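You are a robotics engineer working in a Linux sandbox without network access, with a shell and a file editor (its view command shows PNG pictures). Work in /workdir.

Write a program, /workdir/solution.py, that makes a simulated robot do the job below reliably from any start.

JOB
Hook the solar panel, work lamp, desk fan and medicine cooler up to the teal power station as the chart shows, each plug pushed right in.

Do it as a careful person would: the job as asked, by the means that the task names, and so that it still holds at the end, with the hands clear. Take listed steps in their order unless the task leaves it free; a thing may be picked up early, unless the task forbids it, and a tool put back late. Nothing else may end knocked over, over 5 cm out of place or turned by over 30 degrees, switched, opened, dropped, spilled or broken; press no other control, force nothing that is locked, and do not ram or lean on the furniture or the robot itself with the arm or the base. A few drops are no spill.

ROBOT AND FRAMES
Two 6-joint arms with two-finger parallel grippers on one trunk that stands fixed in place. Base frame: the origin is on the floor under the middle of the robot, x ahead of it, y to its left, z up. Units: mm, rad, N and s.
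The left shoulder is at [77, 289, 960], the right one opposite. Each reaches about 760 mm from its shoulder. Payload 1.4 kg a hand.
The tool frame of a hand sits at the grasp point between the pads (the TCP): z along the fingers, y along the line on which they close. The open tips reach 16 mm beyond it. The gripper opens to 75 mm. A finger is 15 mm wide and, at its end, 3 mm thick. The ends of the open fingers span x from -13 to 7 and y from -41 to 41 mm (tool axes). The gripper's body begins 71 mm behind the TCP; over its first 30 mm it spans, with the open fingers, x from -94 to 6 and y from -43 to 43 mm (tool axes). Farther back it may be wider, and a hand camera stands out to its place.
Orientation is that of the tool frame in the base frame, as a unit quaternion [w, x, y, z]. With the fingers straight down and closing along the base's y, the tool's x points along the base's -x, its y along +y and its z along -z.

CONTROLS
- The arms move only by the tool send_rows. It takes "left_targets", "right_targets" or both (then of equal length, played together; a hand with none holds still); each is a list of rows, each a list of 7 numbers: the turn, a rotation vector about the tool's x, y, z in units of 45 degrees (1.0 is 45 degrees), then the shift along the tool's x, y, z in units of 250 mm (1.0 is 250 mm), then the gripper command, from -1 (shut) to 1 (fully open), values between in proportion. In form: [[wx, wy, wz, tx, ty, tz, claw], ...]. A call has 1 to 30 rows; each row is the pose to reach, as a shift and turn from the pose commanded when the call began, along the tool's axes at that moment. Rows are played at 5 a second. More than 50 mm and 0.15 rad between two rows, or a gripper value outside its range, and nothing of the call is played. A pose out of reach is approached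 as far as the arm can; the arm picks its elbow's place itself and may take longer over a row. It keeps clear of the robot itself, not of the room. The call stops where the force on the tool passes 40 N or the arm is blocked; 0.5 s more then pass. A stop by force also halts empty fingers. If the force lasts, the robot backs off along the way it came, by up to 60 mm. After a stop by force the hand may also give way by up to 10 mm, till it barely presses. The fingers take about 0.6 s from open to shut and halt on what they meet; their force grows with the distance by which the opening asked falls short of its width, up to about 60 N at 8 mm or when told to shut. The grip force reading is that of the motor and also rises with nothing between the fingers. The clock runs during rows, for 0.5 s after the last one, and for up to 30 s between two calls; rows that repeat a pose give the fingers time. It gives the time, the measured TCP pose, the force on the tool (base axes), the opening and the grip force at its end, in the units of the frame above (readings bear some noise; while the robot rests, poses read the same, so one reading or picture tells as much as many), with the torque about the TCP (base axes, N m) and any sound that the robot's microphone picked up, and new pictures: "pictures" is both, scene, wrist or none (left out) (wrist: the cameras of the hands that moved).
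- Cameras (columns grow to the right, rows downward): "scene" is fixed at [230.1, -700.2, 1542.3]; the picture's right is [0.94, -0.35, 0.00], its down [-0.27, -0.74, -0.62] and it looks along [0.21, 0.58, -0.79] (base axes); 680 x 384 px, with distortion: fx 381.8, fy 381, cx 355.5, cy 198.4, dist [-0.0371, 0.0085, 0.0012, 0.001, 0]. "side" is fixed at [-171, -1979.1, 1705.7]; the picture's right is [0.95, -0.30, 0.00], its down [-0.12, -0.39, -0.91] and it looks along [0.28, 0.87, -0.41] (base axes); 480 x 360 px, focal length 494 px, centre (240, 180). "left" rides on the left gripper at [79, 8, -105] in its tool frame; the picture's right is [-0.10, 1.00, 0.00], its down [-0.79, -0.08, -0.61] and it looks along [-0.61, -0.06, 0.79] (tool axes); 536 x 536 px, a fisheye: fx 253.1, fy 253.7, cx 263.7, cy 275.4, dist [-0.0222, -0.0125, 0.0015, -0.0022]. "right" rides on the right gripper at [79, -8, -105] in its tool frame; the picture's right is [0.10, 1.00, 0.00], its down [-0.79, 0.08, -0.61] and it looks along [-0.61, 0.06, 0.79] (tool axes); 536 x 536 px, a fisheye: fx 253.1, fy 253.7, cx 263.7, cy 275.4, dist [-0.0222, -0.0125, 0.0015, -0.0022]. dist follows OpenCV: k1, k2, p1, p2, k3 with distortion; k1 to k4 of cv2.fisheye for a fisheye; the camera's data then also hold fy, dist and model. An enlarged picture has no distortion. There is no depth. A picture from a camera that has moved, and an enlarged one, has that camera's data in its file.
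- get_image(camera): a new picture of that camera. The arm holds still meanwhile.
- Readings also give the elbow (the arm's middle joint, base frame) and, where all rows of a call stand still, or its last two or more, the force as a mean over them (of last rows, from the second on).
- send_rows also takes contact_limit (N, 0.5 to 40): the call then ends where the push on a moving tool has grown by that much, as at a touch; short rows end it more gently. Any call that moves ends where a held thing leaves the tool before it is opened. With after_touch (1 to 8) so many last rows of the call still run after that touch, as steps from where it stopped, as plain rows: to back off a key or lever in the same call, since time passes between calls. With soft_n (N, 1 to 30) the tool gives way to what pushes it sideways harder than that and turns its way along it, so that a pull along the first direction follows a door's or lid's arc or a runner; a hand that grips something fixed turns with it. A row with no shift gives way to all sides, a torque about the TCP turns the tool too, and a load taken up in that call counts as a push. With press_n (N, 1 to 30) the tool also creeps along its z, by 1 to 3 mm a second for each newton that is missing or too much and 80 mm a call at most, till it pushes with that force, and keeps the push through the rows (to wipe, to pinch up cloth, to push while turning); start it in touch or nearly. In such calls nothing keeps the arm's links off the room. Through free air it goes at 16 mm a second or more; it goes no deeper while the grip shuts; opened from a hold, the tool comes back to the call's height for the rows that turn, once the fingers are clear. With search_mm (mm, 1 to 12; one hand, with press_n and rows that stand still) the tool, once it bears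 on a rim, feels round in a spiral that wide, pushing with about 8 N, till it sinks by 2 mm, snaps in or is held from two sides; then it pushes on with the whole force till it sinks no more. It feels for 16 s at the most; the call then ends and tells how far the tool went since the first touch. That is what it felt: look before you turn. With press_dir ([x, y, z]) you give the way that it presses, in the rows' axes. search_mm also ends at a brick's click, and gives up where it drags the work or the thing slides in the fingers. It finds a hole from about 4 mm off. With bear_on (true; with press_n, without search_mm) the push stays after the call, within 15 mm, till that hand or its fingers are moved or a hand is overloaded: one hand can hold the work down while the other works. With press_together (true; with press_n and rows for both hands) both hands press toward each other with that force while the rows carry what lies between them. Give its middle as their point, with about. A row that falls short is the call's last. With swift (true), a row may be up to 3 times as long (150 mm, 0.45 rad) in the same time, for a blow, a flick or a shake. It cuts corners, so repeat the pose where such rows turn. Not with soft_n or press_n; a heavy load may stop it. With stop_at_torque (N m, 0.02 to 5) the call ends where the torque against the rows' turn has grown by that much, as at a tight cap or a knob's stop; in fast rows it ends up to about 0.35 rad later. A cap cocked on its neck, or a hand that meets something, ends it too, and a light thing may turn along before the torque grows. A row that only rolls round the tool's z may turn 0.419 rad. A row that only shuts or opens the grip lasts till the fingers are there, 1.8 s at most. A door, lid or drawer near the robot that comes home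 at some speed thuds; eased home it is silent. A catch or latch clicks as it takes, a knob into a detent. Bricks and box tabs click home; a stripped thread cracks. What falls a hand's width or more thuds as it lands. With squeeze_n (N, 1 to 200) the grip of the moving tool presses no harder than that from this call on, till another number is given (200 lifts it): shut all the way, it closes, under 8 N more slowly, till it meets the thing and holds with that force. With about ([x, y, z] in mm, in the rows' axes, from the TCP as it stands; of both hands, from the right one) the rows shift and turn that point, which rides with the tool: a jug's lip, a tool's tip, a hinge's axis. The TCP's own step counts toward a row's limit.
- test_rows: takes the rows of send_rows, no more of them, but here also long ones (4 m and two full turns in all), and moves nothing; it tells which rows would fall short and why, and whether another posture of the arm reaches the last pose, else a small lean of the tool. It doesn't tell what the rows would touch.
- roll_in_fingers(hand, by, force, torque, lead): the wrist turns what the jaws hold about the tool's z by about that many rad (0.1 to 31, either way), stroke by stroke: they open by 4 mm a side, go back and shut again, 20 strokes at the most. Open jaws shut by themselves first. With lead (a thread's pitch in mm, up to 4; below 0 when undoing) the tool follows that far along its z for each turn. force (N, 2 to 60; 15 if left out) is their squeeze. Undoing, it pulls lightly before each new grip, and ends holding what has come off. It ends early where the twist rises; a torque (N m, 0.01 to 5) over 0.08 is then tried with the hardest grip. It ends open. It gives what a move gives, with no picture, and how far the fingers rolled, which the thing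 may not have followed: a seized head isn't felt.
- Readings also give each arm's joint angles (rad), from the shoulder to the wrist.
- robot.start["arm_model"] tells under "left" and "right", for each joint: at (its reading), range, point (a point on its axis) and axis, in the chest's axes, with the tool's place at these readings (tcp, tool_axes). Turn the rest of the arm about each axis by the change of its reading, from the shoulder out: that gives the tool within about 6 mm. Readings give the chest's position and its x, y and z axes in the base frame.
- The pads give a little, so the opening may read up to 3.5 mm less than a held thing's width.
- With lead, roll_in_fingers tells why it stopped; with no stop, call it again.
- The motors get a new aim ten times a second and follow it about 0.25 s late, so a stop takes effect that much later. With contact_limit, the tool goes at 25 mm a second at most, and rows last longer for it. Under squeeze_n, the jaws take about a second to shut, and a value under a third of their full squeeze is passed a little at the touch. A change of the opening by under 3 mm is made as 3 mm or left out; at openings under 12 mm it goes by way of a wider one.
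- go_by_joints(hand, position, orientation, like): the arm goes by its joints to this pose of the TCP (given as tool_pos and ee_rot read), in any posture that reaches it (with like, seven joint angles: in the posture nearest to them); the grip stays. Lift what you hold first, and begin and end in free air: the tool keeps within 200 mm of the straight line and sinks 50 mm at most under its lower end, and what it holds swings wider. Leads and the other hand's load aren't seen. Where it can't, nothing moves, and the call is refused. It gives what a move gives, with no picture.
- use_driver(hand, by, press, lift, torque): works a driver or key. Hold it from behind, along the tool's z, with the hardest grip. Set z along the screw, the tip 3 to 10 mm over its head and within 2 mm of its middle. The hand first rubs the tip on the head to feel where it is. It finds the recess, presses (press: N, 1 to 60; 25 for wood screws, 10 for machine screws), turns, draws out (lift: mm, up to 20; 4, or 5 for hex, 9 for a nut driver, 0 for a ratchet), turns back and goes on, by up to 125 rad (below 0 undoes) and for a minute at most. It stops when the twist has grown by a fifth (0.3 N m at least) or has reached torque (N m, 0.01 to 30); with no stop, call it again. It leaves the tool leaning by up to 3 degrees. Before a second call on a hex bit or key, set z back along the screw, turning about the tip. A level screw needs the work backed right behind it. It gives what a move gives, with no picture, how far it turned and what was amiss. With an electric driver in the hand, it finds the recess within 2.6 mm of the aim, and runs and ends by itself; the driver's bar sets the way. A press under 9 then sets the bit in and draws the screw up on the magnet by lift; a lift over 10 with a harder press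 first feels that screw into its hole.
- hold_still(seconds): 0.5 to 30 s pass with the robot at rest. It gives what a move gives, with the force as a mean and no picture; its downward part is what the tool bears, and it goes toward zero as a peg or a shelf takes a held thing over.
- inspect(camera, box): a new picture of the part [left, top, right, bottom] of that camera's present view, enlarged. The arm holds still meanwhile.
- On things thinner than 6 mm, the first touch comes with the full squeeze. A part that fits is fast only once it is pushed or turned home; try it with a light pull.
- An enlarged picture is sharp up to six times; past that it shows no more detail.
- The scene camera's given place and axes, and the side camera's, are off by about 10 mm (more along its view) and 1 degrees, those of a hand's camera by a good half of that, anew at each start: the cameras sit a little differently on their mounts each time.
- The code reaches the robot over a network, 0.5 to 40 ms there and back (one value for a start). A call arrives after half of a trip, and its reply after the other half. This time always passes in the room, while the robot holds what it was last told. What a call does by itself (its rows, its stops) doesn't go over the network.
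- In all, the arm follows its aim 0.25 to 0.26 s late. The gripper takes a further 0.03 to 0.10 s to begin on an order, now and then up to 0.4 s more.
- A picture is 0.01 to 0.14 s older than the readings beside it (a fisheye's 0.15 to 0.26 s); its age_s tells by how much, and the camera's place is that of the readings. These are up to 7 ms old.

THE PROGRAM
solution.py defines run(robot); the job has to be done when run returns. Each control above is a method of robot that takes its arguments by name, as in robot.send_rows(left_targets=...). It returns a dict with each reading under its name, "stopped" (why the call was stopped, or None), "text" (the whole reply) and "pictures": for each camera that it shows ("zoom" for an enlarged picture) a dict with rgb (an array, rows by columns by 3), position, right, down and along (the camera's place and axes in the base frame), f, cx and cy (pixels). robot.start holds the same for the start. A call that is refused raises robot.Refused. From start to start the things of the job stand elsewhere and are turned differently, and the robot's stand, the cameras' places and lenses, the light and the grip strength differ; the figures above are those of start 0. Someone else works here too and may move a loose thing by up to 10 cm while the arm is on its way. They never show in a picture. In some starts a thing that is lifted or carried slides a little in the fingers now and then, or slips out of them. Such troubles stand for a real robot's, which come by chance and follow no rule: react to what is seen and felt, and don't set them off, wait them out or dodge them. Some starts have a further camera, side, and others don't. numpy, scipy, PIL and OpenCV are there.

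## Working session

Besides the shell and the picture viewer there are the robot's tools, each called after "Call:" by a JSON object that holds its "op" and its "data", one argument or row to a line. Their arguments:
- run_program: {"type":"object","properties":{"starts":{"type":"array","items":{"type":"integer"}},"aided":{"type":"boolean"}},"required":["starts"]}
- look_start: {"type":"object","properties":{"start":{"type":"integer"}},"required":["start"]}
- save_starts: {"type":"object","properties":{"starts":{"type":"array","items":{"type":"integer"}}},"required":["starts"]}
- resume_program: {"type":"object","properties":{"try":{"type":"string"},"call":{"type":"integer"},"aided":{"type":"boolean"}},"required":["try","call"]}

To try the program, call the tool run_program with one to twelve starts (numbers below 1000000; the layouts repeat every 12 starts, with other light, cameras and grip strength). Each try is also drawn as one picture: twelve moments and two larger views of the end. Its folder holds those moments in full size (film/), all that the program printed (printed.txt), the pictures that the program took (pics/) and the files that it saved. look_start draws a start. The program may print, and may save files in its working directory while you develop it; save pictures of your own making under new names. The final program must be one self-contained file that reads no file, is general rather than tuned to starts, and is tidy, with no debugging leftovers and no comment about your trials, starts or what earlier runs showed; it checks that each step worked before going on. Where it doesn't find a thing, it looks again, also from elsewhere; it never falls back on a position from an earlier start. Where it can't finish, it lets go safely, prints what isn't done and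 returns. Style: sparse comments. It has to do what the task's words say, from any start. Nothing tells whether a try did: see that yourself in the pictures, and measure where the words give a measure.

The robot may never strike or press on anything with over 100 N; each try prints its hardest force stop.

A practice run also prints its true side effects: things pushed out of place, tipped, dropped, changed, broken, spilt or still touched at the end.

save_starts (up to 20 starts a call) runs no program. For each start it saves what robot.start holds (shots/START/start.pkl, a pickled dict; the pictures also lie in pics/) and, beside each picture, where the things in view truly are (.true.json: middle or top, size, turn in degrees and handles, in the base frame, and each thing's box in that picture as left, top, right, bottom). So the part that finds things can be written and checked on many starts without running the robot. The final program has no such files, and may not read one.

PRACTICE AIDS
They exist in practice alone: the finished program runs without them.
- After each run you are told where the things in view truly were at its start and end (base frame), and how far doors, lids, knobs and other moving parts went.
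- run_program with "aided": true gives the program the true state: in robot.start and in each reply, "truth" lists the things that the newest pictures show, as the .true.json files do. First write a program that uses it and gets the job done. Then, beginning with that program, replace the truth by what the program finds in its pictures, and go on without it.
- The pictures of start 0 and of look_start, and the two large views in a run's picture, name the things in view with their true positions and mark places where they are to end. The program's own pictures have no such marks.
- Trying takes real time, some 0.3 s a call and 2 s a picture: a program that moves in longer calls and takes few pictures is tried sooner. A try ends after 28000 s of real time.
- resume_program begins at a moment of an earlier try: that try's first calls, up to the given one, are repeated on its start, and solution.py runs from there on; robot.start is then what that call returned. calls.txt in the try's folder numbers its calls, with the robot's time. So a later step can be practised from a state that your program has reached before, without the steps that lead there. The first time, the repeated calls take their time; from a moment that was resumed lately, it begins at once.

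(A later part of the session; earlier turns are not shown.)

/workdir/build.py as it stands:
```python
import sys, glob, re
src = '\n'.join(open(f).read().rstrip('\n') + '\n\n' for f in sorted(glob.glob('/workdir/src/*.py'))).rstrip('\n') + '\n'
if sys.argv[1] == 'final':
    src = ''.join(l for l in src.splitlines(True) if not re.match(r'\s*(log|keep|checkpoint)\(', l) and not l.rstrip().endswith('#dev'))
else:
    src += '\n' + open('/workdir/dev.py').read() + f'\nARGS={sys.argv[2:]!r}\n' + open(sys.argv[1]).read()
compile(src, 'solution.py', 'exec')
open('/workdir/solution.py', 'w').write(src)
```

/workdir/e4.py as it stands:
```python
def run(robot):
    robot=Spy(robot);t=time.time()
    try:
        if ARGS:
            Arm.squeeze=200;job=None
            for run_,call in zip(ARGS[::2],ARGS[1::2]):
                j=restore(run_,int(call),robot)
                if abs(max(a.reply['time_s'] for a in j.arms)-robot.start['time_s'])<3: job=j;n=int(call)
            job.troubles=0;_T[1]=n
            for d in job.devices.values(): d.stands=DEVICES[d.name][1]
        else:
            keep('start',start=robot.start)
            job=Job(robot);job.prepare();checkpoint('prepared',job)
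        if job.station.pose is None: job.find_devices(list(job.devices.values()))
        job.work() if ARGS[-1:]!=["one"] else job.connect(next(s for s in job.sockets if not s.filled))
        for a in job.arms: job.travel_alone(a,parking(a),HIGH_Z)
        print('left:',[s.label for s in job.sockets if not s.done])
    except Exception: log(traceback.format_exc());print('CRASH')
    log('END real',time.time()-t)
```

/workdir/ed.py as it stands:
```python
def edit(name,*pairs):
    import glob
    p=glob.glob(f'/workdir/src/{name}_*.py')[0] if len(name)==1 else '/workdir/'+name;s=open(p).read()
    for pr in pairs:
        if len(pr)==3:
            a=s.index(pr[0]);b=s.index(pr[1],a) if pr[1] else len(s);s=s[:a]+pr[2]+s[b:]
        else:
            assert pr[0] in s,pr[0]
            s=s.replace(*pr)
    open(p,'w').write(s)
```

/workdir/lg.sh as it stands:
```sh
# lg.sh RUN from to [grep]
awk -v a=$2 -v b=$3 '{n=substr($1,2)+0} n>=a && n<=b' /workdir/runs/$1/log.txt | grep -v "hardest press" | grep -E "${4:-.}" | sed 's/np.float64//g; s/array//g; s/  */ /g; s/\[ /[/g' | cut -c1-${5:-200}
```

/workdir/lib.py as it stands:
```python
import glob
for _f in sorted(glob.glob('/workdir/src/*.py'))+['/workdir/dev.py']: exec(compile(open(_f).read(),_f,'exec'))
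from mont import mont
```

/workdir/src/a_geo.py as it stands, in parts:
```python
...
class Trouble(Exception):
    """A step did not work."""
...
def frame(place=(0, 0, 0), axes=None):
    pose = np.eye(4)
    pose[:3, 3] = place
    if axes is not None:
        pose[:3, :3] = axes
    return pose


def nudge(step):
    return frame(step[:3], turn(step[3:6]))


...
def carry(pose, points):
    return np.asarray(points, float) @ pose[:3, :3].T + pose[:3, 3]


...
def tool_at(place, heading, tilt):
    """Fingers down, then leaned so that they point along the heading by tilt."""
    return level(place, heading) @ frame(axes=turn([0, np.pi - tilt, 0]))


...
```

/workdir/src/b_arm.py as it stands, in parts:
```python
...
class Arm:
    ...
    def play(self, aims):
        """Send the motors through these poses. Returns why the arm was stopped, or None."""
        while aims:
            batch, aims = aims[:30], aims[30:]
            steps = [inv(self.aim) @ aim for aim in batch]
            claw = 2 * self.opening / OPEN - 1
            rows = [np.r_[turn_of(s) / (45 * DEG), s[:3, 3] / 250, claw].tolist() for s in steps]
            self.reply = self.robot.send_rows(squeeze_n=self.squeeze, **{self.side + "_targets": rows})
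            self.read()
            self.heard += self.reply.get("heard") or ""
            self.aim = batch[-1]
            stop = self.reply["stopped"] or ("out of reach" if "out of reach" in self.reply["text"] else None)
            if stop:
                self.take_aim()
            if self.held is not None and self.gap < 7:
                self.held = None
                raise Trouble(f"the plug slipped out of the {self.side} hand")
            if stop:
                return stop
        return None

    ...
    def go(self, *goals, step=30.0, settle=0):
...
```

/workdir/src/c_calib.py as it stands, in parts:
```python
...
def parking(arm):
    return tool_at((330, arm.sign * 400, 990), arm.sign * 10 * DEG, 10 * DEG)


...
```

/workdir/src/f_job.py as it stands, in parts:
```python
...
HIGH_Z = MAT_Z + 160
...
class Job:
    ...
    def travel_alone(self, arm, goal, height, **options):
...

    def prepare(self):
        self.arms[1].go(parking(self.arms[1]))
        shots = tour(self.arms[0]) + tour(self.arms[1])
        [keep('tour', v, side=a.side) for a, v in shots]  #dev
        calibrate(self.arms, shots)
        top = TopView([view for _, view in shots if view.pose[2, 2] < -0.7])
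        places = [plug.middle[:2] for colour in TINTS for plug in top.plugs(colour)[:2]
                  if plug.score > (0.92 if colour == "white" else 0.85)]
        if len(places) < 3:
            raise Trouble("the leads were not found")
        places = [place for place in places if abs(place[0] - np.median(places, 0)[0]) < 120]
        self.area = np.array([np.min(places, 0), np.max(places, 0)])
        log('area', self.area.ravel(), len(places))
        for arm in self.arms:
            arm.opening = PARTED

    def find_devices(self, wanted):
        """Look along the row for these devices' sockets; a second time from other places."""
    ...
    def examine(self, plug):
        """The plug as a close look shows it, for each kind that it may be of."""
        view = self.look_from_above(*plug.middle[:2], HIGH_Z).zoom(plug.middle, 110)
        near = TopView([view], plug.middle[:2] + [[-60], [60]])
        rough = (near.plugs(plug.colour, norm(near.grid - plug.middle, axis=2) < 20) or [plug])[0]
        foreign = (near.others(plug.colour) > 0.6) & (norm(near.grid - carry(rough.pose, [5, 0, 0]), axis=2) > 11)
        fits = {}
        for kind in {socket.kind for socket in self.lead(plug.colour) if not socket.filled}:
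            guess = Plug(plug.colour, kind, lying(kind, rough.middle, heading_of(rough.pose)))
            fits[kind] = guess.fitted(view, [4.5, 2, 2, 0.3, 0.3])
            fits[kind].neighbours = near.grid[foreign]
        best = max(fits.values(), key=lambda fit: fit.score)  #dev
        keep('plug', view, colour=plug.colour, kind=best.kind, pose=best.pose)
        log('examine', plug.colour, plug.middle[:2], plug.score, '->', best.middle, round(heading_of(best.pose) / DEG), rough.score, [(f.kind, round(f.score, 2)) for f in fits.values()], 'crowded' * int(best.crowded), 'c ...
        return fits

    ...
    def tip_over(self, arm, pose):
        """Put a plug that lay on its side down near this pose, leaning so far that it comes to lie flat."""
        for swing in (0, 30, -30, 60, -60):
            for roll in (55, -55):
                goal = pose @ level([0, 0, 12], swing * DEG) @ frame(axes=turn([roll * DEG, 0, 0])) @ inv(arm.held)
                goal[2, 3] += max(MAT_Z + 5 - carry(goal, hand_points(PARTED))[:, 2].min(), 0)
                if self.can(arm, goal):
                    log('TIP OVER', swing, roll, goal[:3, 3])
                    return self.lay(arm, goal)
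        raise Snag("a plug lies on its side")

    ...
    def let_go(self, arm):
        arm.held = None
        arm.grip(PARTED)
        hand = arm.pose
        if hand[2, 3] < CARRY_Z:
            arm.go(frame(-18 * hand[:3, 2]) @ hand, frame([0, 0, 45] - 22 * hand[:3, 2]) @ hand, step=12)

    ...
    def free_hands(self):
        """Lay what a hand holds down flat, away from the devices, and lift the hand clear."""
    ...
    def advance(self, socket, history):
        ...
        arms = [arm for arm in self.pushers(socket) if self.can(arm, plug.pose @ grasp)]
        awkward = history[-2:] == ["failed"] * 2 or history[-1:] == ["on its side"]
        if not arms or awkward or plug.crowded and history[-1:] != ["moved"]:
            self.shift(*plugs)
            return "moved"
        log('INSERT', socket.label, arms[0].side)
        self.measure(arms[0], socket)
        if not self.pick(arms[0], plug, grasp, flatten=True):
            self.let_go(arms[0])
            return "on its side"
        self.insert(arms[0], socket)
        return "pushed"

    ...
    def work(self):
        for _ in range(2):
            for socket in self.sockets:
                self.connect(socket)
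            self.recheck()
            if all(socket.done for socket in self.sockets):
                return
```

```bash
cd /workdir && sed -n 120,205p src/c_calib.py
```

```text
            if points is None:
                points = intersect(origins, ways, track)
            distance = np.maximum(norm(points[track] - origins, axis=1), 20)
            toward = unit(points[track] - origins)
            misses = norm(toward - ways, axis=1)
            weight = (1 / np.hypot(scale, misses))[:, None, None]
            by_point = (np.eye(3) - toward[:, :, None] * toward[:, None, :]) / distance[:, None, None] * weight
            by_pose = np.concatenate([-by_point, skew(ways) * weight], 2)
            residual = ((toward - ways) * weight[:, 0]).ravel()
            blocks = np.zeros((count, 3, 3))
            np.add.at(blocks, track, by_point.transpose(0, 2, 1) @ by_point)
            blocks += np.eye(3) * (1e-5 * np.trace(blocks, axis1=1, axis2=2) + 1e-9)[:, None, None]
            spread = sparse.bsr_matrix((inv(blocks), np.arange(count), np.arange(count + 1)))
            a = sparse.bsr_matrix((by_pose, shot, rows), shape=(3 * len(rays), 6 * len(poses)))
            b = sparse.bsr_matrix((by_point, track, rows), shape=(3 * len(rays), 3 * count))
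            mixed, pull = (a.T @ b).tocsr(), b.T @ residual
            normal = slopes.T @ (a.T @ a - mixed @ spread @ mixed.T).toarray() @ slopes + self.prior
            step = -np.linalg.solve(normal, slopes.T @ (a.T @ residual - mixed @ (spread @ pull)) + self.prior @ self.x)
            self.x += step
            moves = -(spread @ (pull + mixed.T @ (slopes @ step))).reshape(-1, 3)
            points += unit(moves) * np.minimum(norm(moves, axis=1, keepdims=True), 100)
        return misses


def height_of_leads(views):
    """The height at which the pictures from above lie on each other best."""
    def agreement(z):
        grid = np.mgrid[280:470:1.5, -500:400:1.5, z:z + 1].transpose(1, 2, 3, 0)[:, :, 0]
        layers = []
        for view in views:
            pixels = view.pixels(grid)
            grey = np.log(lookup(view.rgb, pixels).max(2) + 10)
            steep = unit(view.pose[:3, 3] - grid)[..., 2] > 0.65
            layers.append((blur(grey, 1) - blur(grey, 3)) * view.shows(pixels) * steep)
        return np.sum(np.sum(layers, 0) ** 2) - np.sum(np.square(layers))

    views = [view for view in views if view.pose[2, 2] < -0.7]
    z = CORD_Z
    for step, count in ((4.0, 5), (1.5, 2)):
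        heights = z + step * np.arange(-count, count + 1)
        scores = [agreement(height) for height in heights]
        k = int(np.argmax(scores[1:-1]))
        curve = np.polyfit(heights[k:k + 3] - z, scores[k:k + 3], 2)
        z -= curve[1] / curve[0] / 2
    return z


def calibrate(arms, shots):
    """Correct both arms from the pictures of the tour, and give these their true places."""
    information = [fit_fingers(arm, [view for owner, view in shots if owner is arm]) for arm in arms]
    for arm, view in shots:
        arm.hide_hand(view, OPEN)
    rays, shot, pairs = match_features([view for _, view in shots])
    bundle = Bundle(arms, shots, information)
    used = pairs.ravel()
    misses = bundle.adjust(rays[used], shot[used], np.arange(len(used)) // 2, np.geomspace(0.04, 0.001, 14))
    pairs = pairs[misses.reshape(-1, 2).max(1) < 0.002]
    links = sparse.coo_matrix((np.ones(len(pairs)), pairs.T), shape=(len(rays),) * 2)
    used = np.unique(pairs)
    track = np.unique(connected_components(links, directed=False)[1][used], return_inverse=True)[1]
    misses = bundle.adjust(rays[used], shot[used], track, np.geomspace(0.003, 0.001, 7))
    if np.sum(misses < 0.002) < 30 * len(shots):
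        raise Trouble("the hand cameras' pictures do not agree")
    for (_, view), pose in zip(shots, bundle.cameras()[0]):
        view.pose = pose
    rise = frame([0, 0, CORD_Z - height_of_leads([view for _, view in shots])])
    for _, view in shots:
        view.pose = rise @ view.pose
    for arm, found in zip(arms, bundle.x[:30].reshape(2, 15)):
        arm.offsets, arm.mount, arm.shift = found[:6], arm.mount @ nudge(found[6:12]), carry(rise, found[12:])
    log('calib', len(pairs), np.median(misses) * 253, rise[2, 3], [(a.offsets / DEG, a.mount[:3, 3], a.shift) for a in arms])


def parking(arm):
    return tool_at((330, arm.sign * 400, 990), arm.sign * 10 * DEG, 10 * DEG)


def tour(arm):
    shots = []
    for x, y, z, heading, tilt in TOUR:
        arm.go(tool_at((x, arm.sign * y, z), arm.sign * heading * DEG, tilt * DEG), settle=3)
        shots.append((arm, arm.look()))
    arm.go(parking(arm))
    return shots
```

```bash
cd /workdir && cat > p1.py <<'EOF'
from ed import edit
edit('f',
("            fits[kind].neighbours = near.grid[foreign]\n",
 "            fits[kind].neighbours = near.grid[foreign]\n            fits[kind].score += 0.12 * (rough is not plug and rough.score > 0.85)\n"),
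("""            self.let_go(arms[0])
            return "on its side\"""","""            arms[0].go(frame([0, 0, 2]) @ arms[0].pose, settle=1)
            self.let_go(arms[0])
            return "on its side\""""),
("""    def prepare(self):
        self.arms[1].go(parking(self.arms[1]))
        shots = tour(self.arms[0]) + tour(self.arms[1])
""","""    def prepare(self, aside=0):
        \"\"\"Look round, calibrate the arms and find the area where the leads lie.\"\"\"
        self.arms[1].go(parking(self.arms[1]))
        shots = tour(self.arms[0], aside) + tour(self.arms[1], aside)
"""),
("""            if all(socket.done for socket in self.sockets):
                return
""","""            if all(socket.done for socket in self.sockets):
                return

    def withdraw(self):
        self.free_hands()
        for arm in self.arms:
            with suppress(Trouble):
                self.travel_alone(arm, parking(arm), HIGH_Z)


def run(robot):
    job = Job(robot)
    try:
        try:
            job.prepare()
        except Trouble:
            job.prepare(aside=20)
        job.find_devices(list(job.devices.values()))
        job.work()
    except (Trouble, robot.Refused) as trouble:
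        print("Stopped:", trouble)
    job.withdraw()
    for socket in job.sockets:
        if not socket.done:
            print(f"Not done: the {socket.colour} lead is not home in {socket.label} of the {socket.device.name}.")
"""))
edit('c',
("def tour(arm):","def tour(arm, aside):"),
("tool_at((x, arm.sign * y, z), arm","tool_at((x, arm.sign * (y + aside), z + aside), arm"),
("        arm.offsets, arm.mount, arm.shift = found[:6], arm.mount @ nudge(found[6:12]), carry(rise, found[12:])\n",
 "        arm.offsets += found[:6]\n        arm.mount, arm.shift = arm.mount @ nudge(found[6:12]), carry(rise, found[12:])\n"))
edit('b',
("""            self.reply = self.robot.send_rows(squeeze_n=self.squeeze, **{self.side + "_targets": rows})
""","""            try:
                self.reply = self.robot.send_rows(squeeze_n=self.squeeze, **{self.side + "_targets": rows})
            except self.robot.Refused as refusal:
                raise Trouble(refusal) from refusal
"""))
EOF
python3 p1.py && sed -i 's/for a in job.arms: job.travel_alone(a,parking(a),HIGH_Z)/job.withdraw()/' e4.py && python3 build.py e4.py && echo built
```

```text
built
```

Call:
{"op": "run_program", "data": {
  "starts": [24,25,26,27,28,29,30,31,32,33,34,35]
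}}

```text
start 24: the program ran to its end; ended at 1102 s after 538 calls; force stops 1, the hardest at 62 N; side effects: none; picture: runs/028_start24/film.png
truly, at the start (base frame, mm): yellow lead middle [366.0, -251.0, 744.0]; yellow round plug middle [376.0, -63.0, 748.0], turned -3.0 degrees; yellow round plug middle [356.0, -440.0, 748.0], turned 177.0 degrees; white lead middle [448.0, -234.0, 744.0]; white slim plug middle [435.0, -47.0, 747.0], turned 4.0 degrees; white wide plug middle [460.0, -423.0, 747.0], turned -176.0 degrees; blue lead middle [433.0, 201.0, 744.0]; blue wide plug middle [418.0, 389.0, 747.0], turned 5.0 degrees; blue slim plug middle [448.0, 14.0, 747.0], turned -176.0 degrees; red lead middle [332.0, 199.0, 744.0]; red round plug middle [331.0, 388.0, 748.0], turned 0.0 degrees; red round plug middle [332.0, 10.0, 748.0], turned -180.0 degrees; desk fan middle [586.0, -214.0, 827.0], turned -89.0 degrees; teal power station middle [611.0, -28.0, 819.0], turned -91.0 degrees; medicine cooler middle [600.0, -353.0, 804.0], turned -90.0 degrees; work lamp middle [596.0, 151.0, 814.0], turned -98.0 degrees
truly, at the end (base frame, mm): yellow lead middle [442.0, 188.0, 759.0]; yellow round plug middle [530.0, 272.0, 780.0], turned -90.0 degrees; yellow round plug middle [533.0, 49.0, 780.0], turned -92.0 degrees; white lead middle [440.0, 124.0, 758.0]; white slim plug middle [526.0, 160.0, 780.0], turned -98.0 degrees; white wide plug middle [532.0, -1.0, 779.0], turned -91.0 degrees; blue lead middle [433.0, 201.0, 744.0]; blue wide plug middle [418.0, 389.0, 747.0], turned 5.0 degrees; blue slim plug middle [448.0, 14.0, 747.0], turned -175.0 degrees; red lead middle [445.0, -185.0, 759.0]; red round plug middle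 [530.0, -101.0, 780.0], turned -91.0 degrees; red round plug middle [500.0, -333.0, 780.0], turned -90.0 degrees; teal power station middle [611.0, -28.0, 819.0], turned -91.0 degrees; work lamp middle [596.0, 151.0, 814.0], turned -98.0 degrees; desk fan middle [586.0, -214.0, 827.0], turned -89.0 degrees; solar panel middle [631.0, 302.0, 883.0], turned -90.0 degrees
CRASH

start 25: the program ran to its end; ended at 1141 s after 576 calls; force stops 0; side effects: none; picture: runs/028_start25/film.png
truly, at the start (base frame, mm): yellow lead middle [350.0, -252.0, 744.0]; yellow round plug middle [351.0, -63.0, 748.0], turned 0.0 degrees; yellow round plug middle [349.0, -441.0, 748.0], turned 180.0 degrees; white lead middle [425.0, -243.0, 744.0]; white slim plug middle [428.0, -56.0, 747.0], turned -1.0 degrees; white wide plug middle [422.0, -432.0, 747.0], turned 179.0 degrees; blue lead middle [421.0, 198.0, 744.0]; blue wide plug middle [418.0, 387.0, 747.0], turned 1.0 degrees; blue slim plug middle [424.0, 11.0, 747.0], turned -179.0 degrees; red lead middle [353.0, 196.0, 744.0]; red round plug middle [355.0, 385.0, 748.0], turned -1.0 degrees; red round plug middle [350.0, 7.0, 748.0], turned 179.0 degrees; desk fan middle [592.0, -212.0, 827.0], turned -86.0 degrees; teal power station middle [579.0, -30.0, 819.0], turned -90.0 degrees; work lamp middle [613.0, 138.0, 814.0], turned -90.0 degrees; medicine cooler middle [598.0, -370.0, 804.0], turned -92.0 degrees
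truly, at the end (base frame, mm): yellow lead middle [431.0, 193.0, 760.0]; yellow round plug middle [535.0, 275.0, 780.0], turned -92.0 degrees; yellow round plug middle [499.0, 44.0, 780.0], turned -90.0 degrees; white lead middle [431.0, 115.0, 760.0]; white slim plug middle [542.0, 138.0, 780.0], turned -91.0 degrees; white wide plug middle [499.0, -6.0, 780.0], turned -90.0 degrees; blue lead middle [413.0, -104.0, 761.0]; blue wide plug middle [499.0, -56.0, 780.0], turned -90.0 degrees; blue slim plug middle [521.0, -216.0, 780.0], turned -86.0 degrees; red lead middle [423.0, -197.0, 759.0]; red round plug middle [500.0, -106.0, 779.0], turned -89.0 degrees; red round plug middle [498.0, -347.0, 780.0], turned -92.0 degrees; gauze box middle [410.0, -585.0, 759.0], turned 3.0 degrees; medicine cooler middle [598.0, -370.0, 804.0], turned -92.0 degrees; penlight box middle [405.0, -665.0, 757.0], turned 1.0 degrees; solar panel middle [637.0, 301.0, 883.0], turned -93.0 degrees
left: []

start 26: the program ran to its end; ended at 1054 s after 539 calls; force stops 0; side effects: none; picture: runs/028_start26/film.png
truly, at the start (base frame, mm): yellow lead middle [346.0, -223.0, 744.0]; yellow round plug middle [337.0, -34.0, 748.0], turned 3.0 degrees; yellow round plug middle [355.0, -412.0, 748.0], turned -177.0 degrees; white lead middle [462.0, -173.0, 744.0]; white slim plug middle [457.0, 14.0, 747.0], turned 2.0 degrees; white wide plug middle [468.0, -362.0, 747.0], turned -178.0 degrees; blue lead middle [413.0, 206.0, 744.0]; blue wide plug middle [417.0, 395.0, 747.0], turned -1.0 degrees; blue slim plug middle [409.0, 18.0, 747.0], turned 179.0 degrees; red lead middle [393.0, 143.0, 746.0]; red round plug middle [450.0, 317.0, 748.0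], turned -7.0 degrees; red round plug middle [402.0, -58.0, 748.0], turned 173.0 degrees; desk fan middle [570.0, -210.0, 827.0], turned -90.0 degrees; teal power station middle [601.0, -24.0, 819.0], turned -96.0 degrees; medicine cooler middle [600.0, -353.0, 804.0], turned -90.0 degrees; work lamp middle [621.0, 163.0, 814.0], turned -90.0 degrees
truly, at the end (base frame, mm): yellow lead middle [446.0, 201.0, 758.0]; yellow round plug middle [538.0, 276.0, 779.0], turned -90.0 degrees; yellow round plug middle [530.0, 59.0, 780.0], turned -96.0 degrees; white lead middle [448.0, 136.0, 760.0]; white slim plug middle [550.0, 164.0, 779.0], turned -92.0 degrees; white wide plug middle [524.0, 9.0, 780.0], turned -97.0 degrees; blue lead middle [451.0, -165.0, 767.0]; blue wide plug middle [519.0, -41.0, 781.0], turned -96.0 degrees; blue slim plug middle [498.0, -210.0, 780.0], turned -90.0 degrees; red lead middle [443.0, -188.0, 764.0]; red round plug middle [514.0, -91.0, 780.0], turned -96.0 degrees; red round plug middle [499.0, -333.0, 780.0], turned -91.0 degrees; gauze box middle [410.0, -585.0, 759.0], turned 3.0 degrees; medicine cooler middle [600.0, -353.0, 804.0], turned -90.0 degrees; penlight box middle [405.0, -665.0, 757.0], turned 1.0 degrees; desk fan middle [570.0, -210.0, 827.0], turned -90.0 degrees
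left: []

start 27: the program ran to its end; ended at 1233 s after 611 calls; force stops 0; side effects: none; picture: runs/028_start27/film.png
truly, at the start (base frame, mm): yellow lead middle [377.0, -285.0, 744.0]; yellow round plug middle [402.0, -98.0, 748.0], turned -7.0 degrees; yellow round plug middle [353.0, -473.0, 748.0], turned 172.0 degrees; white lead middle [444.0, -301.0, 744.0]; white slim plug middle [438.0, -114.0, 747.0], turned 2.0 degrees; white wide plug middle [449.0, -490.0, 747.0], turned -178.0 degrees; blue lead middle [446.0, 141.0, 744.0]; blue wide plug middle [439.0, 330.0, 747.0], turned 2.0 degrees; blue slim plug middle [452.0, -47.0, 747.0], turned -178.0 degrees; red lead middle [350.0, 143.0, 744.0]; red round plug middle [359.0, 332.0, 748.0], turned -3.0 degrees; red round plug middle [341.0, -46.0, 748.0], turned 177.0 degrees; work lamp middle [570.0, 103.0, 814.0], turned -90.0 degrees; desk fan middle [579.0, -260.0, 827.0], turned -89.0 degrees; teal power station middle [599.0, -74.0, 819.0], turned -95.0 degrees; solar panel middle [610.0, 250.0, 883.0], turned -95.0 degrees
truly, at the end (base frame, mm): yellow lead middle [430.0, 150.0, 761.0]; yellow round plug middle [507.0, 228.0, 780.0], turned -94.0 degrees; yellow round plug middle [527.0, 8.0, 780.0], turned -95.0 degrees; white lead middle [416.0, 70.0, 760.0]; white slim plug middle [499.0, 103.0, 780.0], turned -90.0 degrees; white wide plug middle [522.0, -42.0, 780.0], turned -95.0 degrees; blue lead middle [422.0, -135.0, 760.0]; blue wide plug middle [518.0, -92.0, 780.0], turned -95.0 degrees; blue slim plug middle [508.0, -261.0, 780.0], turned -89.0 degrees; red lead middle [430.0, -227.0, 759.0]; red round plug middle [514.0, -142.0, 779.0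], turned -95.0 degrees; red round plug middle [505.0, -381.0, 780.0], turned -97.0 degrees; medicine cooler middle [603.0, -412.0, 804.0], turned -96.0 degrees; desk fan middle [579.0, -260.0, 827.0], turned -89.0 degrees; gauze box middle [410.0, -635.0, 759.0], turned 3.0 degrees; solar panel middle [610.0, 250.0, 883.0], turned -95.0 degrees
left: []

start 28: the program ran to its end; ended at 1304 s after 658 calls; force stops 0; side effects: none; picture: runs/028_start28/film.png
truly, at the start (base frame, mm): yellow lead middle [391.0, -158.0, 748.0]; yellow round plug middle [410.0, 29.0, 748.0], turned -5.0 degrees; yellow round plug middle [381.0, -349.0, 748.0], turned 179.0 degrees; white lead middle [380.0, -249.0, 744.0]; white slim plug middle [395.0, -65.0, 747.0], turned -6.0 degrees; white wide plug middle [374.0, -438.0, 747.0], turned 177.0 degrees; blue lead middle [347.0, 93.0, 744.0]; blue wide plug middle [340.0, 284.0, 747.0], turned 1.0 degrees; blue slim plug middle [347.0, -94.0, 747.0], turned 179.0 degrees; red lead middle [383.0, 170.0, 746.0]; red round plug middle [405.0, 354.0, 748.0], turned -8.0 degrees; red round plug middle [349.0, -8.0, 748.0], turned 165.0 degrees; work lamp middle [533.0, 157.0, 814.0], turned -88.0 degrees; teal power station middle [542.0, -14.0, 819.0], turned -88.0 degrees; desk fan middle [560.0, -202.0, 827.0], turned -98.0 degrees; medicine cooler middle [584.0, -356.0, 804.0], turned -93.0 degrees
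truly, at the end (base frame, mm): yellow lead middle [413.0, 203.0, 758.0]; yellow round plug middle [522.0, 273.0, 780.0], turned -80.0 degrees; yellow round plug middle [460.0, 59.0, 780.0], turned -88.0 degrees; white lead middle [366.0, 122.0, 760.0]; white slim plug middle [462.0, 156.0, 779.0], turned -93.0 degrees; white wide plug middle [460.0, 9.0, 780.0], turned -88.0 degrees; blue lead middle [379.0, -80.0, 762.0]; blue wide plug middle [462.0, -41.0, 780.0], turned -90.0 degrees; blue slim plug middle [490.0, -192.0, 780.0], turned -98.0 degrees; red lead middle [389.0, -186.0, 760.0]; red round plug middle [464.0, -92.0, 779.0], turned -87.0 degrees; red round plug middle [486.0, -331.0, 780.0], turned -93.0 degrees; gauze box middle [360.0, -585.0, 759.0], turned 3.0 degrees; medicine cooler middle [584.0, -356.0, 804.0], turned -93.0 degrees; solar panel middle [618.0, 320.0, 883.0], turned -80.0 degrees; address label middle [540.0, -620.0, 815.0], turned -90.0 degrees
left: []

start 29: the program ran to its end; ended at 1203 s after 610 calls; force stops 0; side effects: none; picture: runs/028_start29/film.png
truly, at the start (base frame, mm): yellow lead middle [361.0, -301.0, 744.0]; yellow round plug middle [370.0, -112.0, 748.0], turned -3.0 degrees; yellow round plug middle [352.0, -490.0, 748.0], turned 177.0 degrees; white lead middle [437.0, -241.0, 744.0]; white slim plug middle [459.0, -55.0, 747.0], turned -7.0 degrees; white wide plug middle [415.0, -429.0, 747.0], turned 173.0 degrees; blue lead middle [424.0, 129.0, 744.0]; blue wide plug middle [424.0, 318.0, 747.0], turned 0.0 degrees; blue slim plug middle [424.0, -59.0, 747.0], turned 180.0 degrees; red lead middle [365.0, 139.0, 744.0]; red round plug middle [338.0, 326.0,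 748.0], turned 8.0 degrees; red round plug middle [392.0, -48.0, 748.0], turned -172.0 degrees; desk fan middle [579.0, -262.0, 827.0], turned -91.0 degrees; work lamp middle [585.0, 94.0, 814.0], turned -94.0 degrees; teal power station middle [579.0, -78.0, 819.0], turned -88.0 degrees; medicine cooler middle [615.0, -415.0, 804.0], turned -91.0 degrees
truly, at the end (base frame, mm): yellow lead middle [420.0, 140.0, 759.0]; yellow round plug middle [515.0, 227.0, 780.0], turned -94.0 degrees; yellow round plug middle [497.0, -6.0, 780.0], turned -89.0 degrees; white lead middle [416.0, 67.0, 760.0]; white slim plug middle [514.0, 99.0, 780.0], turned -94.0 degrees; white wide plug middle [499.0, -56.0, 780.0], turned -88.0 degrees; blue lead middle [441.0, -211.0, 769.0]; blue wide plug middle [501.0, -106.0, 780.0], turned -88.0 degrees; blue slim plug middle [507.0, -260.0, 781.0], turned -93.0 degrees; red lead middle [439.0, -249.0, 758.0]; red round plug middle [502.0, -156.0, 779.0], turned -87.0 degrees; red round plug middle [516.0, -394.0, 780.0], turned -91.0 degrees; desk fan middle [579.0, -262.0, 827.0], turned -91.0 degrees; medicine cooler middle [615.0, -415.0, 804.0], turned -91.0 degrees; gauze box middle [410.0, -635.0, 759.0], turned 3.0 degrees; solar panel middle [619.0, 250.0, 883.0], turned -94.0 degrees
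left: []

start 30: the program ran to its end; ended at 1139 s after 573 calls; force stops 0; side effects: none; picture: runs/028_start30/film.png
truly, at the start (base frame, mm): yellow lead middle [391.0, -354.0, 744.0]; yellow round plug middle [389.0, -165.0, 748.0], turned 1.0 degrees; yellow round plug middle [393.0, -543.0, 748.0], turned -179.0 degrees; white lead middle [461.0, -351.0, 744.0]; white slim plug middle [468.0, -163.0, 747.0], turned -2.0 degrees; white wide plug middle [454.0, -540.0, 747.0], turned 178.0 degrees; blue lead middle [436.0, 98.0, 744.0]; blue wide plug middle [426.0, 287.0, 747.0], turned 3.0 degrees; blue slim plug middle [445.0, -89.0, 747.0], turned -177.0 degrees; red lead middle [336.0, 98.0, 744.0]; red round plug middle [338.0, 287.0, 748.0], turned 0.0 degrees; red round plug middle [335.0, -91.0, 748.0], turned 180.0 degrees; teal power station middle [580.0, -125.0, 819.0], turned -90.0 degrees; work lamp middle [585.0, 44.0, 814.0], turned -96.0 degrees; desk fan middle [611.0, -307.0, 827.0], turned -93.0 degrees; solar panel middle [605.0, 201.0, 883.0], turned -84.0 degrees
truly, at the end (base frame, mm): yellow lead middle [414.0, 85.0, 759.0]; yellow round plug middle [508.0, 161.0, 780.0], turned -84.0 degrees; yellow round plug middle [500.0, -50.0, 780.0], turned -91.0 degrees; white lead middle [417.0, 22.0, 760.0]; white slim plug middle [515.0, 51.0, 780.0], turned -96.0 degrees; white wide plug middle [500.0, -100.0, 780.0], turned -90.0 degrees; blue lead middle [453.0, -250.0, 771.0]; blue wide plug middle [500.0, -150.0, 780.0], turned -90.0 degrees; blue slim plug middle [540.0, -303.0, 780.0], turned -93.0 degrees; red lead middle [450.0, -300.0, 756.0]; red round plug middle [500.0, -201.0, 779.0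], turned -89.0 degrees; red round plug middle [536.0, -438.0, 780.0], turned -89.0 degrees; desk fan middle [611.0, -307.0, 827.0], turned -93.0 degrees; medicine cooler middle [635.0, -456.0, 804.0], turned -89.0 degrees; gauze box middle [410.0, -685.0, 759.0], turned 3.0 degrees; solar panel middle [605.0, 201.0, 883.0], turned -84.0 degrees
left: []

start 31: the program ran to its end; ended at 1181 s after 608 calls; force stops 0; side effects: none; picture: runs/028_start31/film.png
truly, at the start (base frame, mm): yellow lead middle [303.0, -356.0, 744.0]; yellow round plug middle [304.0, -167.0, 748.0], turned 0.0 degrees; yellow round plug middle [302.0, -546.0, 748.0], turned 180.0 degrees; white lead middle [402.0, -330.0, 744.0]; white slim plug middle [410.0, -143.0, 747.0], turned -2.0 degrees; white wide plug middle [395.0, -519.0, 747.0], turned 178.0 degrees; blue lead middle [367.0, 91.0, 744.0]; blue wide plug middle [363.0, 280.0, 747.0], turned 1.0 degrees; blue slim plug middle [370.0, -96.0, 747.0], turned -179.0 degrees; red lead middle [319.0, 59.0, 744.0]; red round plug middle [302.0, 247.0, 748.0], turned 5.0 degrees; red round plug middle [336.0, -130.0, 748.0], turned -175.0 degrees; desk fan middle [520.0, -310.0, 827.0], turned -90.0 degrees; teal power station middle [550.0, -130.0, 819.0], turned -88.0 degrees; work lamp middle [520.0, 53.0, 814.0], turned -90.0 degrees; medicine cooler middle [580.0, -457.0, 804.0], turned -83.0 degrees
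truly, at the end (base frame, mm): yellow lead middle [392.0, 83.0, 758.0]; yellow round plug middle [491.0, 170.0, 780.0], turned -92.0 degrees; yellow round plug middle [468.0, -58.0, 780.0], turned -88.0 degrees; white lead middle [365.0, 7.0, 760.0]; white slim plug middle [449.0, 53.0, 780.0], turned -90.0 degrees; white wide plug middle [470.0, -108.0, 780.0], turned -88.0 degrees; blue lead middle [367.0, -193.0, 759.0]; blue wide plug middle [472.0, -159.0, 780.0], turned -88.0 degrees; blue slim plug middle [449.0, -311.0, 779.0], turned -89.0 degrees; red lead middle [390.0, -308.0, 759.0]; red round plug middle [473.0, -209.0, 780.0], turned -87.0 degrees; red round plug middle [478.0, -449.0, 780.0], turned -84.0 degrees; desk fan middle [520.0, -310.0, 827.0], turned -90.0 degrees; medicine cooler middle [580.0, -457.0, 804.0], turned -83.0 degrees; gauze box middle [360.0, -685.0, 759.0], turned 3.0 degrees; solar panel middle [593.0, 195.0, 883.0], turned -93.0 degrees
left: []

start 32: the program ran to its end; ended at 1607 s after 796 calls; force stops 0; side effects: none; picture: runs/028_start32/film.png
truly, at the start (base frame, mm): yellow lead middle [314.0, -253.0, 744.0]; yellow round plug middle [289.0, -65.0, 748.0], turned 8.0 degrees; yellow round plug middle [339.0, -440.0, 748.0], turned -172.0 degrees; white lead middle [393.0, -231.0, 744.0]; white slim plug middle [398.0, -43.0, 747.0], turned -2.0 degrees; white wide plug middle [387.0, -419.0, 747.0], turned 178.0 degrees; blue lead middle [374.0, 203.0, 744.0]; blue wide plug middle [383.0, 392.0, 747.0], turned -3.0 degrees; blue slim plug middle [364.0, 16.0, 747.0], turned 177.0 degrees; red lead middle [292.0, 189.0, 744.0]; red round plug middle [294.0, 378.0, 748.0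], turned -1.0 degrees; red round plug middle [290.0, 0.0, 748.0], turned 179.0 degrees; desk fan middle [569.0, -222.0, 827.0], turned -98.0 degrees; work lamp middle [540.0, 145.0, 814.0], turned -91.0 degrees; teal power station middle [527.0, -31.0, 819.0], turned -88.0 degrees; medicine cooler middle [578.0, -374.0, 804.0], turned -95.0 degrees
truly, at the end (base frame, mm): yellow lead middle [368.0, 186.0, 759.0]; yellow round plug middle [466.0, 268.0, 780.0], turned -91.0 degrees; yellow round plug middle [445.0, 43.0, 779.0], turned -89.0 degrees; white lead middle [368.0, 115.0, 758.0]; white slim plug middle [469.0, 146.0, 780.0], turned -91.0 degrees; white wide plug middle [446.0, -8.0, 780.0], turned -87.0 degrees; blue lead middle [426.0, -157.0, 765.0]; blue wide plug middle [448.0, -58.0, 780.0], turned 91.0 degrees; blue slim plug middle [499.0, -211.0, 780.0], turned -101.0 degrees; red lead middle [393.0, -204.0, 757.0]; red round plug middle [449.0, -108.0, 779.0], turned -87.0 degrees; red round plug middle [481.0, -345.0, 780.0], turned -95.0 degrees; gauze box middle [360.0, -585.0, 759.0], turned 3.0 degrees; medicine cooler middle [578.0, -374.0, 804.0], turned -95.0 degrees; solar panel middle [567.0, 297.0, 883.0], turned -91.0 degrees; desk fan middle [569.0, -222.0, 827.0], turned -98.0 degrees
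left: []

start 33: the program ran to its end; ended at 1150 s after 581 calls; force stops 0; side effects: none; picture: runs/028_start33/film.png
truly, at the start (base frame, mm): yellow lead middle [347.0, -347.0, 744.0]; yellow round plug middle [345.0, -158.0, 748.0], turned 1.0 degrees; yellow round plug middle [350.0, -537.0, 748.0], turned -179.0 degrees; white lead middle [414.0, -344.0, 744.0]; white slim plug middle [411.0, -156.0, 747.0], turned 1.0 degrees; white wide plug middle [417.0, -533.0, 747.0], turned -179.0 degrees; blue lead middle [466.0, 102.0, 744.0]; blue wide plug middle [468.0, 291.0, 747.0], turned -1.0 degrees; blue slim plug middle [464.0, -86.0, 747.0], turned 179.0 degrees; red lead middle [387.0, 102.0, 744.0]; red round plug middle [380.0, 291.0, 748.0], turned 2.0 degrees; red round plug middle [393.0, -87.0, 748.0], turned -178.0 degrees; desk fan middle [564.0, -309.0, 827.0], turned -89.0 degrees; teal power station middle [616.0, -126.0, 819.0], turned -90.0 degrees; work lamp middle [607.0, 52.0, 814.0], turned -95.0 degrees; medicine cooler middle [600.0, -453.0, 804.0], turned -90.0 degrees
truly, at the end (base frame, mm): yellow lead middle [445.0, 80.0, 759.0]; yellow round plug middle [537.0, 161.0, 780.0], turned -73.0 degrees; yellow round plug middle [537.0, -51.0, 780.0], turned -91.0 degrees; white lead middle [445.0, 21.0, 760.0]; white slim plug middle [536.0, 58.0, 780.0], turned -95.0 degrees; white wide plug middle [536.0, -101.0, 780.0], turned -90.0 degrees; blue lead middle [424.0, -186.0, 759.0]; blue wide plug middle [536.0, -151.0, 780.0], turned -90.0 degrees; blue slim plug middle [493.0, -310.0, 779.0], turned -89.0 degrees; red lead middle [439.0, -282.0, 759.0]; red round plug middle [536.0, -201.0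, 780.0], turned -90.0 degrees; red round plug middle [499.0, -431.0, 780.0], turned -91.0 degrees; desk fan middle [564.0, -309.0, 827.0], turned -89.0 degrees; medicine cooler middle [600.0, -452.0, 804.0], turned -91.0 degrees; gauze box middle [410.0, -685.0, 759.0], turned 3.0 degrees; solar panel middle [625.0, 219.0, 883.0], turned -73.0 degrees
left: []

start 34: the program ran to its end; ended at 1210 s after 610 calls; force stops 0; side effects: none; picture: runs/028_start34/film.png
truly, at the start (base frame, mm): yellow lead middle [345.0, -177.0, 744.0]; yellow round plug middle [337.0, 12.0, 748.0], turned 3.0 degrees; yellow round plug middle [355.0, -366.0, 748.0], turned -177.0 degrees; white lead middle [449.0, -189.0, 744.0]; white slim plug middle [439.0, -1.0, 747.0], turned 3.0 degrees; white wide plug middle [460.0, -377.0, 747.0], turned -177.0 degrees; blue lead middle [449.0, 247.0, 744.0]; blue wide plug middle [459.0, 436.0, 747.0], turned -3.0 degrees; blue slim plug middle [439.0, 60.0, 747.0], turned 177.0 degrees; red lead middle [368.0, 194.0, 744.0]; red round plug middle [355.0, 382.0, 748.0], turned 4.0 degrees; red round plug middle [381.0, 5.0, 748.0], turned -176.0 degrees; desk fan middle [586.0, -154.0, 827.0], turned -89.0 degrees; medicine cooler middle [611.0, -310.0, 804.0], turned -91.0 degrees; teal power station middle [588.0, 31.0, 819.0], turned -86.0 degrees; work lamp middle [570.0, 203.0, 814.0], turned -90.0 degrees
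truly, at the end (base frame, mm): yellow lead middle [414.0, 241.0, 760.0]; yellow round plug middle [501.0, 335.0, 780.0], turned -90.0 degrees; yellow round plug middle [503.0, 100.0, 780.0], turned -86.0 degrees; white lead middle [409.0, 164.0, 760.0]; white slim plug middle [499.0, 203.0, 780.0], turned -90.0 degrees; white wide plug middle [507.0, 50.0, 780.0], turned -86.0 degrees; blue lead middle [415.0, -45.0, 760.0]; blue wide plug middle [511.0, 0.0, 780.0], turned -86.0 degrees; blue slim plug middle [515.0, -156.0, 779.0], turned -88.0 degrees; red lead middle [428.0, -143.0, 757.0]; red round plug middle [514.0, -50.0, 779.0], turned -85.0 degrees; red round plug middle [511.0, -288.0, 780.0], turned -92.0 degrees; gauze box middle [410.0, -535.0, 759.0], turned 3.0 degrees; solar panel middle [602.0, 367.0, 883.0], turned -89.0 degrees; penlight box middle [405.0, -615.0, 757.0], turned 1.0 degrees; medicine cooler middle [611.0, -310.0, 804.0], turned -91.0 degrees
left: []

start 35: the program ran to its end; ended at 1266 s after 637 calls; force stops 0; side effects: none; picture: runs/028_start35/film.png
truly, at the start (base frame, mm): yellow lead middle [316.0, -352.0, 744.0]; yellow round plug middle [346.0, -166.0, 748.0], turned -9.0 degrees; yellow round plug middle [285.0, -539.0, 748.0], turned 171.0 degrees; white lead middle [394.0, -331.0, 744.0]; white slim plug middle [405.0, -144.0, 747.0], turned -3.0 degrees; white wide plug middle [384.0, -520.0, 747.0], turned 177.0 degrees; blue lead middle [367.0, 90.0, 744.0]; blue wide plug middle [371.0, 279.0, 747.0], turned -1.0 degrees; blue slim plug middle [362.0, -98.0, 747.0], turned 179.0 degrees; red lead middle [329.0, 97.0, 744.0]; red round plug middle [327.0, 286.0, 748.0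], turned 0.0 degrees; red round plug middle [330.0, -92.0, 748.0], turned -180.0 degrees; desk fan middle [520.0, -310.0, 827.0], turned -90.0 degrees; work lamp middle [520.0, 53.0, 814.0], turned -90.0 degrees; teal power station middle [530.0, -125.0, 819.0], turned -90.0 degrees; medicine cooler middle [556.0, -454.0, 804.0], turned -95.0 degrees
truly, at the end (base frame, mm): yellow lead middle [370.0, 91.0, 757.0]; yellow round plug middle [467.0, 173.0, 779.0], turned -89.0 degrees; yellow round plug middle [450.0, -50.0, 780.0], turned -91.0 degrees; white lead middle [357.0, 18.0, 760.0]; white slim plug middle [449.0, 53.0, 780.0], turned -90.0 degrees; white wide plug middle [450.0, -100.0, 780.0], turned -90.0 degrees; blue lead middle [388.0, -250.0, 770.0]; blue wide plug middle [449.0, -150.0, 780.0], turned -90.0 degrees; blue slim plug middle [449.0, -310.0, 781.0], turned -91.0 degrees; red lead middle [386.0, -283.0, 759.0]; red round plug middle [451.0, -200.0, 780.0], turned -89.0 degrees; red round plug middle [458.0, -426.0, 780.0], turned -95.0 degrees; desk fan middle [520.0, -310.0, 827.0], turned -90.0 degrees; medicine cooler middle [556.0, -454.0, 804.0], turned -95.0 degrees; solar panel middle [567.0, 204.0, 883.0], turned -89.0 degrees; gauze box middle [360.0, -685.0, 759.0], turned 3.0 degrees
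left: []
```

```bash
cd /workdir && cp -r src old/src028 && python3 sm.py 028
```

```text
028_start24 62:mv-y 86:SOLAROUT/L.^19r5 152:SOLARIN/L.15 193:mv-r 215:12VIN/R.15 258:12VOUT/R.15 297:mv-w 323:LAMP5V/L.15 365:mv-b! <<379 thing is in the way beside the blue lead>> 381:mv-b! (395 'stopped in row 10 (left hand): the force on the tool passed its) <<396 left arm was stopped in row 10 (left hand): the force on the tool passed its limit at >> 396:USB1/L.15 436:mv-b <<455 thing is in the way beside the blue lead>> 457:mv-b <<477 thing is in the way beside the blue lead>> <<493 blue cord lies out of reach>> 493:mv-b <<514 thing is in the way beside the blue lead>> 516:mv-b <<536 thing is in the way beside the blue lead>> CRASH  END 1102s 20min
028_start25 62:mv-y <<81 left arm was held up>> 86:mv-y 111:SOLAROUT/L.19 159:SOLARIN/L.17 200:mv-r 222:12VIN/R.19 268:12VOUT/R.19r5 313:mv-w 339:LAMP5V/L.15 381:mv-b! 403:USB1/L.15 448:mv-b 471:FAN5V/R.17 517:USB2/R.15 END 1141s 22min
028_start26 62:mv-y 85:SOLAROUT/L.19 130:SOLARIN/L.19 173:mv-r 196:12VIN/R.^15 257:12VOUT/R.19 300:mv-w 323:LAMP5V/L.17 366:USB1/L.17 407:mv-b 431:FAN5V/R.17 477:USB2/R.17 END 1054s 21min
028_start27 62:mv-y 86:SOLAROUT/L.17 132:mv-y 153:SOLARIN/L.15 193:mv-r 217:12VIN/R.^19r5 282:12VOUT/R.19 325:mv-w 349:LAMP5V/L.15 391:mv-b! 411:USB1/R.17 453:mv-b <<474 thing is in the way beside the blue lead>> 476:mv-b 503:FAN5V/R.17 550:USB2/R.17 END 1233s 23min
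028_start28 62:mv-y 85:SOLAROUT/L.^19r5 150:mv-y 172:SOLARIN/L.19 216:mv-r 238:12VIN/R.15 283:mv-r <<302 fingers did not close on the red plug alone>> 304:mv-r 327:12VOUT/R.17 371:mv-w (392 'stopped in row 7 (left hand): the held thing left the tool; the) <<393 plug slipped out of the left hand>> 395:mv-w 420:LAMP5V/L.15 464:USB1/L.15 504:mv-b 528:FAN5V/R..21r5 599:USB2/R.15 END 1304s 26min
028_start29 62:mv-y 85:SOLAROUT/L.15 128:SOLARIN/L.15 169:mv-r 192:12VIN/R.15 234:12VOUT/R.^^12 315:mv-w 340:LAMP5V/L.17 388:mv-b! 407:USB1/L <<433 white plug has slid in the fingers>> 436:USB1/R.19 481:mv-b 505:FAN5V/R.17 549:USB2/R.17 END 1203s 23min
028_start30 62:mv-y 86:SOLAROUT/L.19 131:SOLARIN/L.15 170:mv-r 194:12VIN/R.17 238:12VOUT/R.19 281:mv-w 307:LAMP5V/R.15 354:mv-b! <<370 thing is in the way beside the blue lead>> 372:mv-b! 394:USB1/L.15 438:mv-b 462:FAN5V/R.19r5 509:USB2/R.19 END 1139s 22min
028_start31 62:mv-y 85:SOLAROUT/L.17 129:SOLARIN/L.15 170:mv-r 192:12VIN/R.^15 255:12VOUT/R.^21r6 318:mv-w 342:LAMP5V/L.17 389:mv-b! 409:USB1/L.17 453:mv-b 477:FAN5V/R..15 538:USB2/R.25r8 END 1181s 24min
028_start32 62:mv-y 86:SOLAROUT/L.17 131:SOLARIN/L.17 174:mv-r 197:12VIN/R.15 240:12VOUT/R.17 282:mv-w 308:LAMP5V/L.19 357:mv-b! 378:USB1/L.17 419:mv-b <<439 fingers did not close on the blue plug alone>> 441:mv-b <<463 fingers did not close on the blue plug alone>> 465:TUG 488:mv-b <<509 fingers did not close on the blue plug alone>> 511:mv-b <<533 fingers did not close on the blue plug alone>> 535:TUG 558:mv-b 581:FAN5V/R.15 625:USB2/R <<644 thing is in the way beside the blue lead>> 646:USB2/R 673:mv-b 673:TIP (696 "left hand out of reach, approached as far as the arm can: row 2) <<697 left arm was out of reach>> 701:USB2/R...19r5 END 1607s 30min
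028_start33 62:mv-y 86:SOLAROUT/L.15 128:SOLARIN/L.17 171:mv-r 195:12VIN/R.^^17 280:12VOUT/R.15 320:mv-w 346:LAMP5V/R.15 388:mv-b! 408:USB1/L.15 449:mv-b 472:FAN5V/R.15 516:USB2/R.21r5 END 1150s 22min
028_start34 62:mv-y 88:SOLAROUT/L.^19r5 152:mv-y 172:SOLARIN/L.19 216:mv-r 240:12VIN/R.17 286:12VOUT/R.^19r5 349:mv-w 376:LAMP5V/L.17 420:mv-b! 441:USB1/L.17 482:mv-b 505:FAN5V/R.15 549:USB2/R.17 END 1210s 23min
028_start35 62:mv-y 87:SOLAROUT/R.15 130:SOLARIN/L.^19r5 194:mv-r 219:12VIN/R.^19r5 285:12VOUT/R.^21r6 350:mv-w 374:LAMP5V/R.19 424:mv-b! 444:USB1/L.15 487:mv-b 510:FAN5V/R..21r6 577:USB2/R.17 END 1266s 25min
```

```bash
cd /workdir && bash lg.sh 028_start24 365 396 "examine|down|MOVE|TROUBLE|REPLY|grip|HELD" 230; bash lg.sh 028_start24 436 480 "examine|down|MOVE|TROUBLE|REPLY|grip|HELD" 230; cat sh.py | head -30; grep -h "measure SOLAR OUT" runs/028_start33/log.txt runs/028_start28/log.txt
```

```text
[376 749s] examine blue [440. 4.] 1.0 -> [458.22 -6.12 747.58] -83 0.97 [('wide', (0.65)), ('slim', (0.98))] 
[376 749s] MOVE blue slim in the way
[379 759s] down [0.4 -0.74 7.4 ] [-0.15 -0.12 -0.11]
[379 759s] TROUBLE something is in the way beside the blue lead
[394 788s] examine blue [440. 6.] 1.0 -> [457.19 -4.98 747.57] -83 0.99 [('wide', (0.65)), ('slim', (0.99))] 
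[394 788s] MOVE blue slim in the way
[395 792s] REPLY send_rows ['stopped in row 10 (left hand): the force on the tool passed its limit at 62 N (the readings are from after the stop); the commanded pose is now the measured one']
[396 793s] TROUBLE the left arm was stopped in row 10 (left hand): the force on the tool passed its limit at 62 N (the readings are from after the stop); the commanded pose is now the measured one
[447 895s] examine blue [440. 4.] 1.0 -> [454.62 -3.85 747.54] -83 1.0 [('wide', (0.65)), ('slim', (0.99))] 
[449 900s] examine blue [396. 378.] 0.91 -> [396.05 381.98 747.49] 96 0.96 [('wide', (1.0)), ('slim', (0.73))] 
[449 900s] MOVE blue slim 
[455 917s] down [1.22 1.03 8.5 ] [-0.04 -0.42 -0.44]
[455 917s] TROUBLE something is in the way beside the blue lead
[471 949s] examine blue [440. 6.] 1.0 -> [457.72 -5.43 747.63] -83 0.92 [('wide', (0.65)), ('slim', (0.98))] 
[473 954s] examine blue [396. 378.] 0.94 -> [396.15 382.1 747.42] 97 0.95 [('wide', (1.0)), ('slim', (0.72))] 
[473 954s] MOVE blue slim 
[477 966s] down [2.01 1.59 8.54] [-0.18 -0.6 -0.31]
[477 966s] TROUBLE something is in the way beside the blue lead
from lib import *
import sys
run=sys.argv[1];tags=sys.argv[2].split(',');cols=int(sys.argv[3]);sc=float(sys.argv[4])
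rs=[(int(a),int(b)) for a,b in zip(sys.argv[5::2],sys.argv[6::2])] or [(0,1e9)]
ims=[]
with open(f'/workdir/runs/{run}/keep.pkl','rb') as f:
    while True:
        try: k=pickle.load(f)
        except EOFError: break
        if k['tag'] in tags and k['view'] is not None and any(a<=k['call']<=b for a,b in rs):
            v=unpack(k['view']);im=up(v)
            if 'kind' in k: draw_plug(im,v,Plug(k['colour'],k['kind'],k['pose']))
            if 'S' in k:
                n=np.array(v.grey.shape[::-1])-1
                for seg in ([(0,-25,0),(0,-14,0)],[(0,25,0),(0,14,0)],[(0,0,8),(0,0,12)]): cv2.polylines(im,[(n-v.pixels(carry(k['S'],seg))).astype(np.int32)],False,(255,0,255),1)
            cv2.putText(im,f"{k['tag']} {k['call']}",(5,25),0,0.9,(255,0,255),2);ims.append(im)
mont(ims,'v/a.png',cols,sc)
[104 190s] measure SOLAR OUT [550.78 164.81 775.58] [ 2.88 0.04 -1.92] 16.17 0.91
[103 186s] measure SOLAR OUT [534.87 275.64 777.45] [ 1.01 1.05 -0.05] 9.2 0.92
```

```bash
cd /workdir && python3 top.py 028_start24 373 444 && ls v/ && cat top.py
```

```text
003_start0_fit.pkl
003_start0_sfm.pkl
003_start1_fit.pkl
003_start1_sfm.pkl
003_start2_fit.pkl
003_start2_sfm.pkl
a.png
b.png
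shots0.pkl
shots1.pkl
shots2.pkl
from lib import *
import sys
# top.py RUN call call ...: the survey that ends just after each call
ims=[]
for arg in sys.argv[1:]:
    if 'start' in arg: run=arg;ks=kept(run,'top');continue
    c=int(arg);vs=[k for k in ks if k['call']>c][:4] if c>=0 else ks[-4:]
    top=TopView([k['view'] for k in vs],[[220,-620],[600,520]])
    im=np.ascontiguousarray(top.rgb[::-1,::-1,::-1].clip(0,255).astype(np.uint8));cv2.putText(im,f"{run} {vs[0]['call']}",(5,370),0,0.6,(255,0,255),2);ims.append(im)
cv2.imwrite('v/a.png',np.vstack(ims))
```

```bash
cd /workdir && python3 top.py 028_start24 365 436 && cp v/a.png v/b.png && python3 sh.py 028_start24 plug 3 0.7 376 376 447 449
```

```text
(no output)
```

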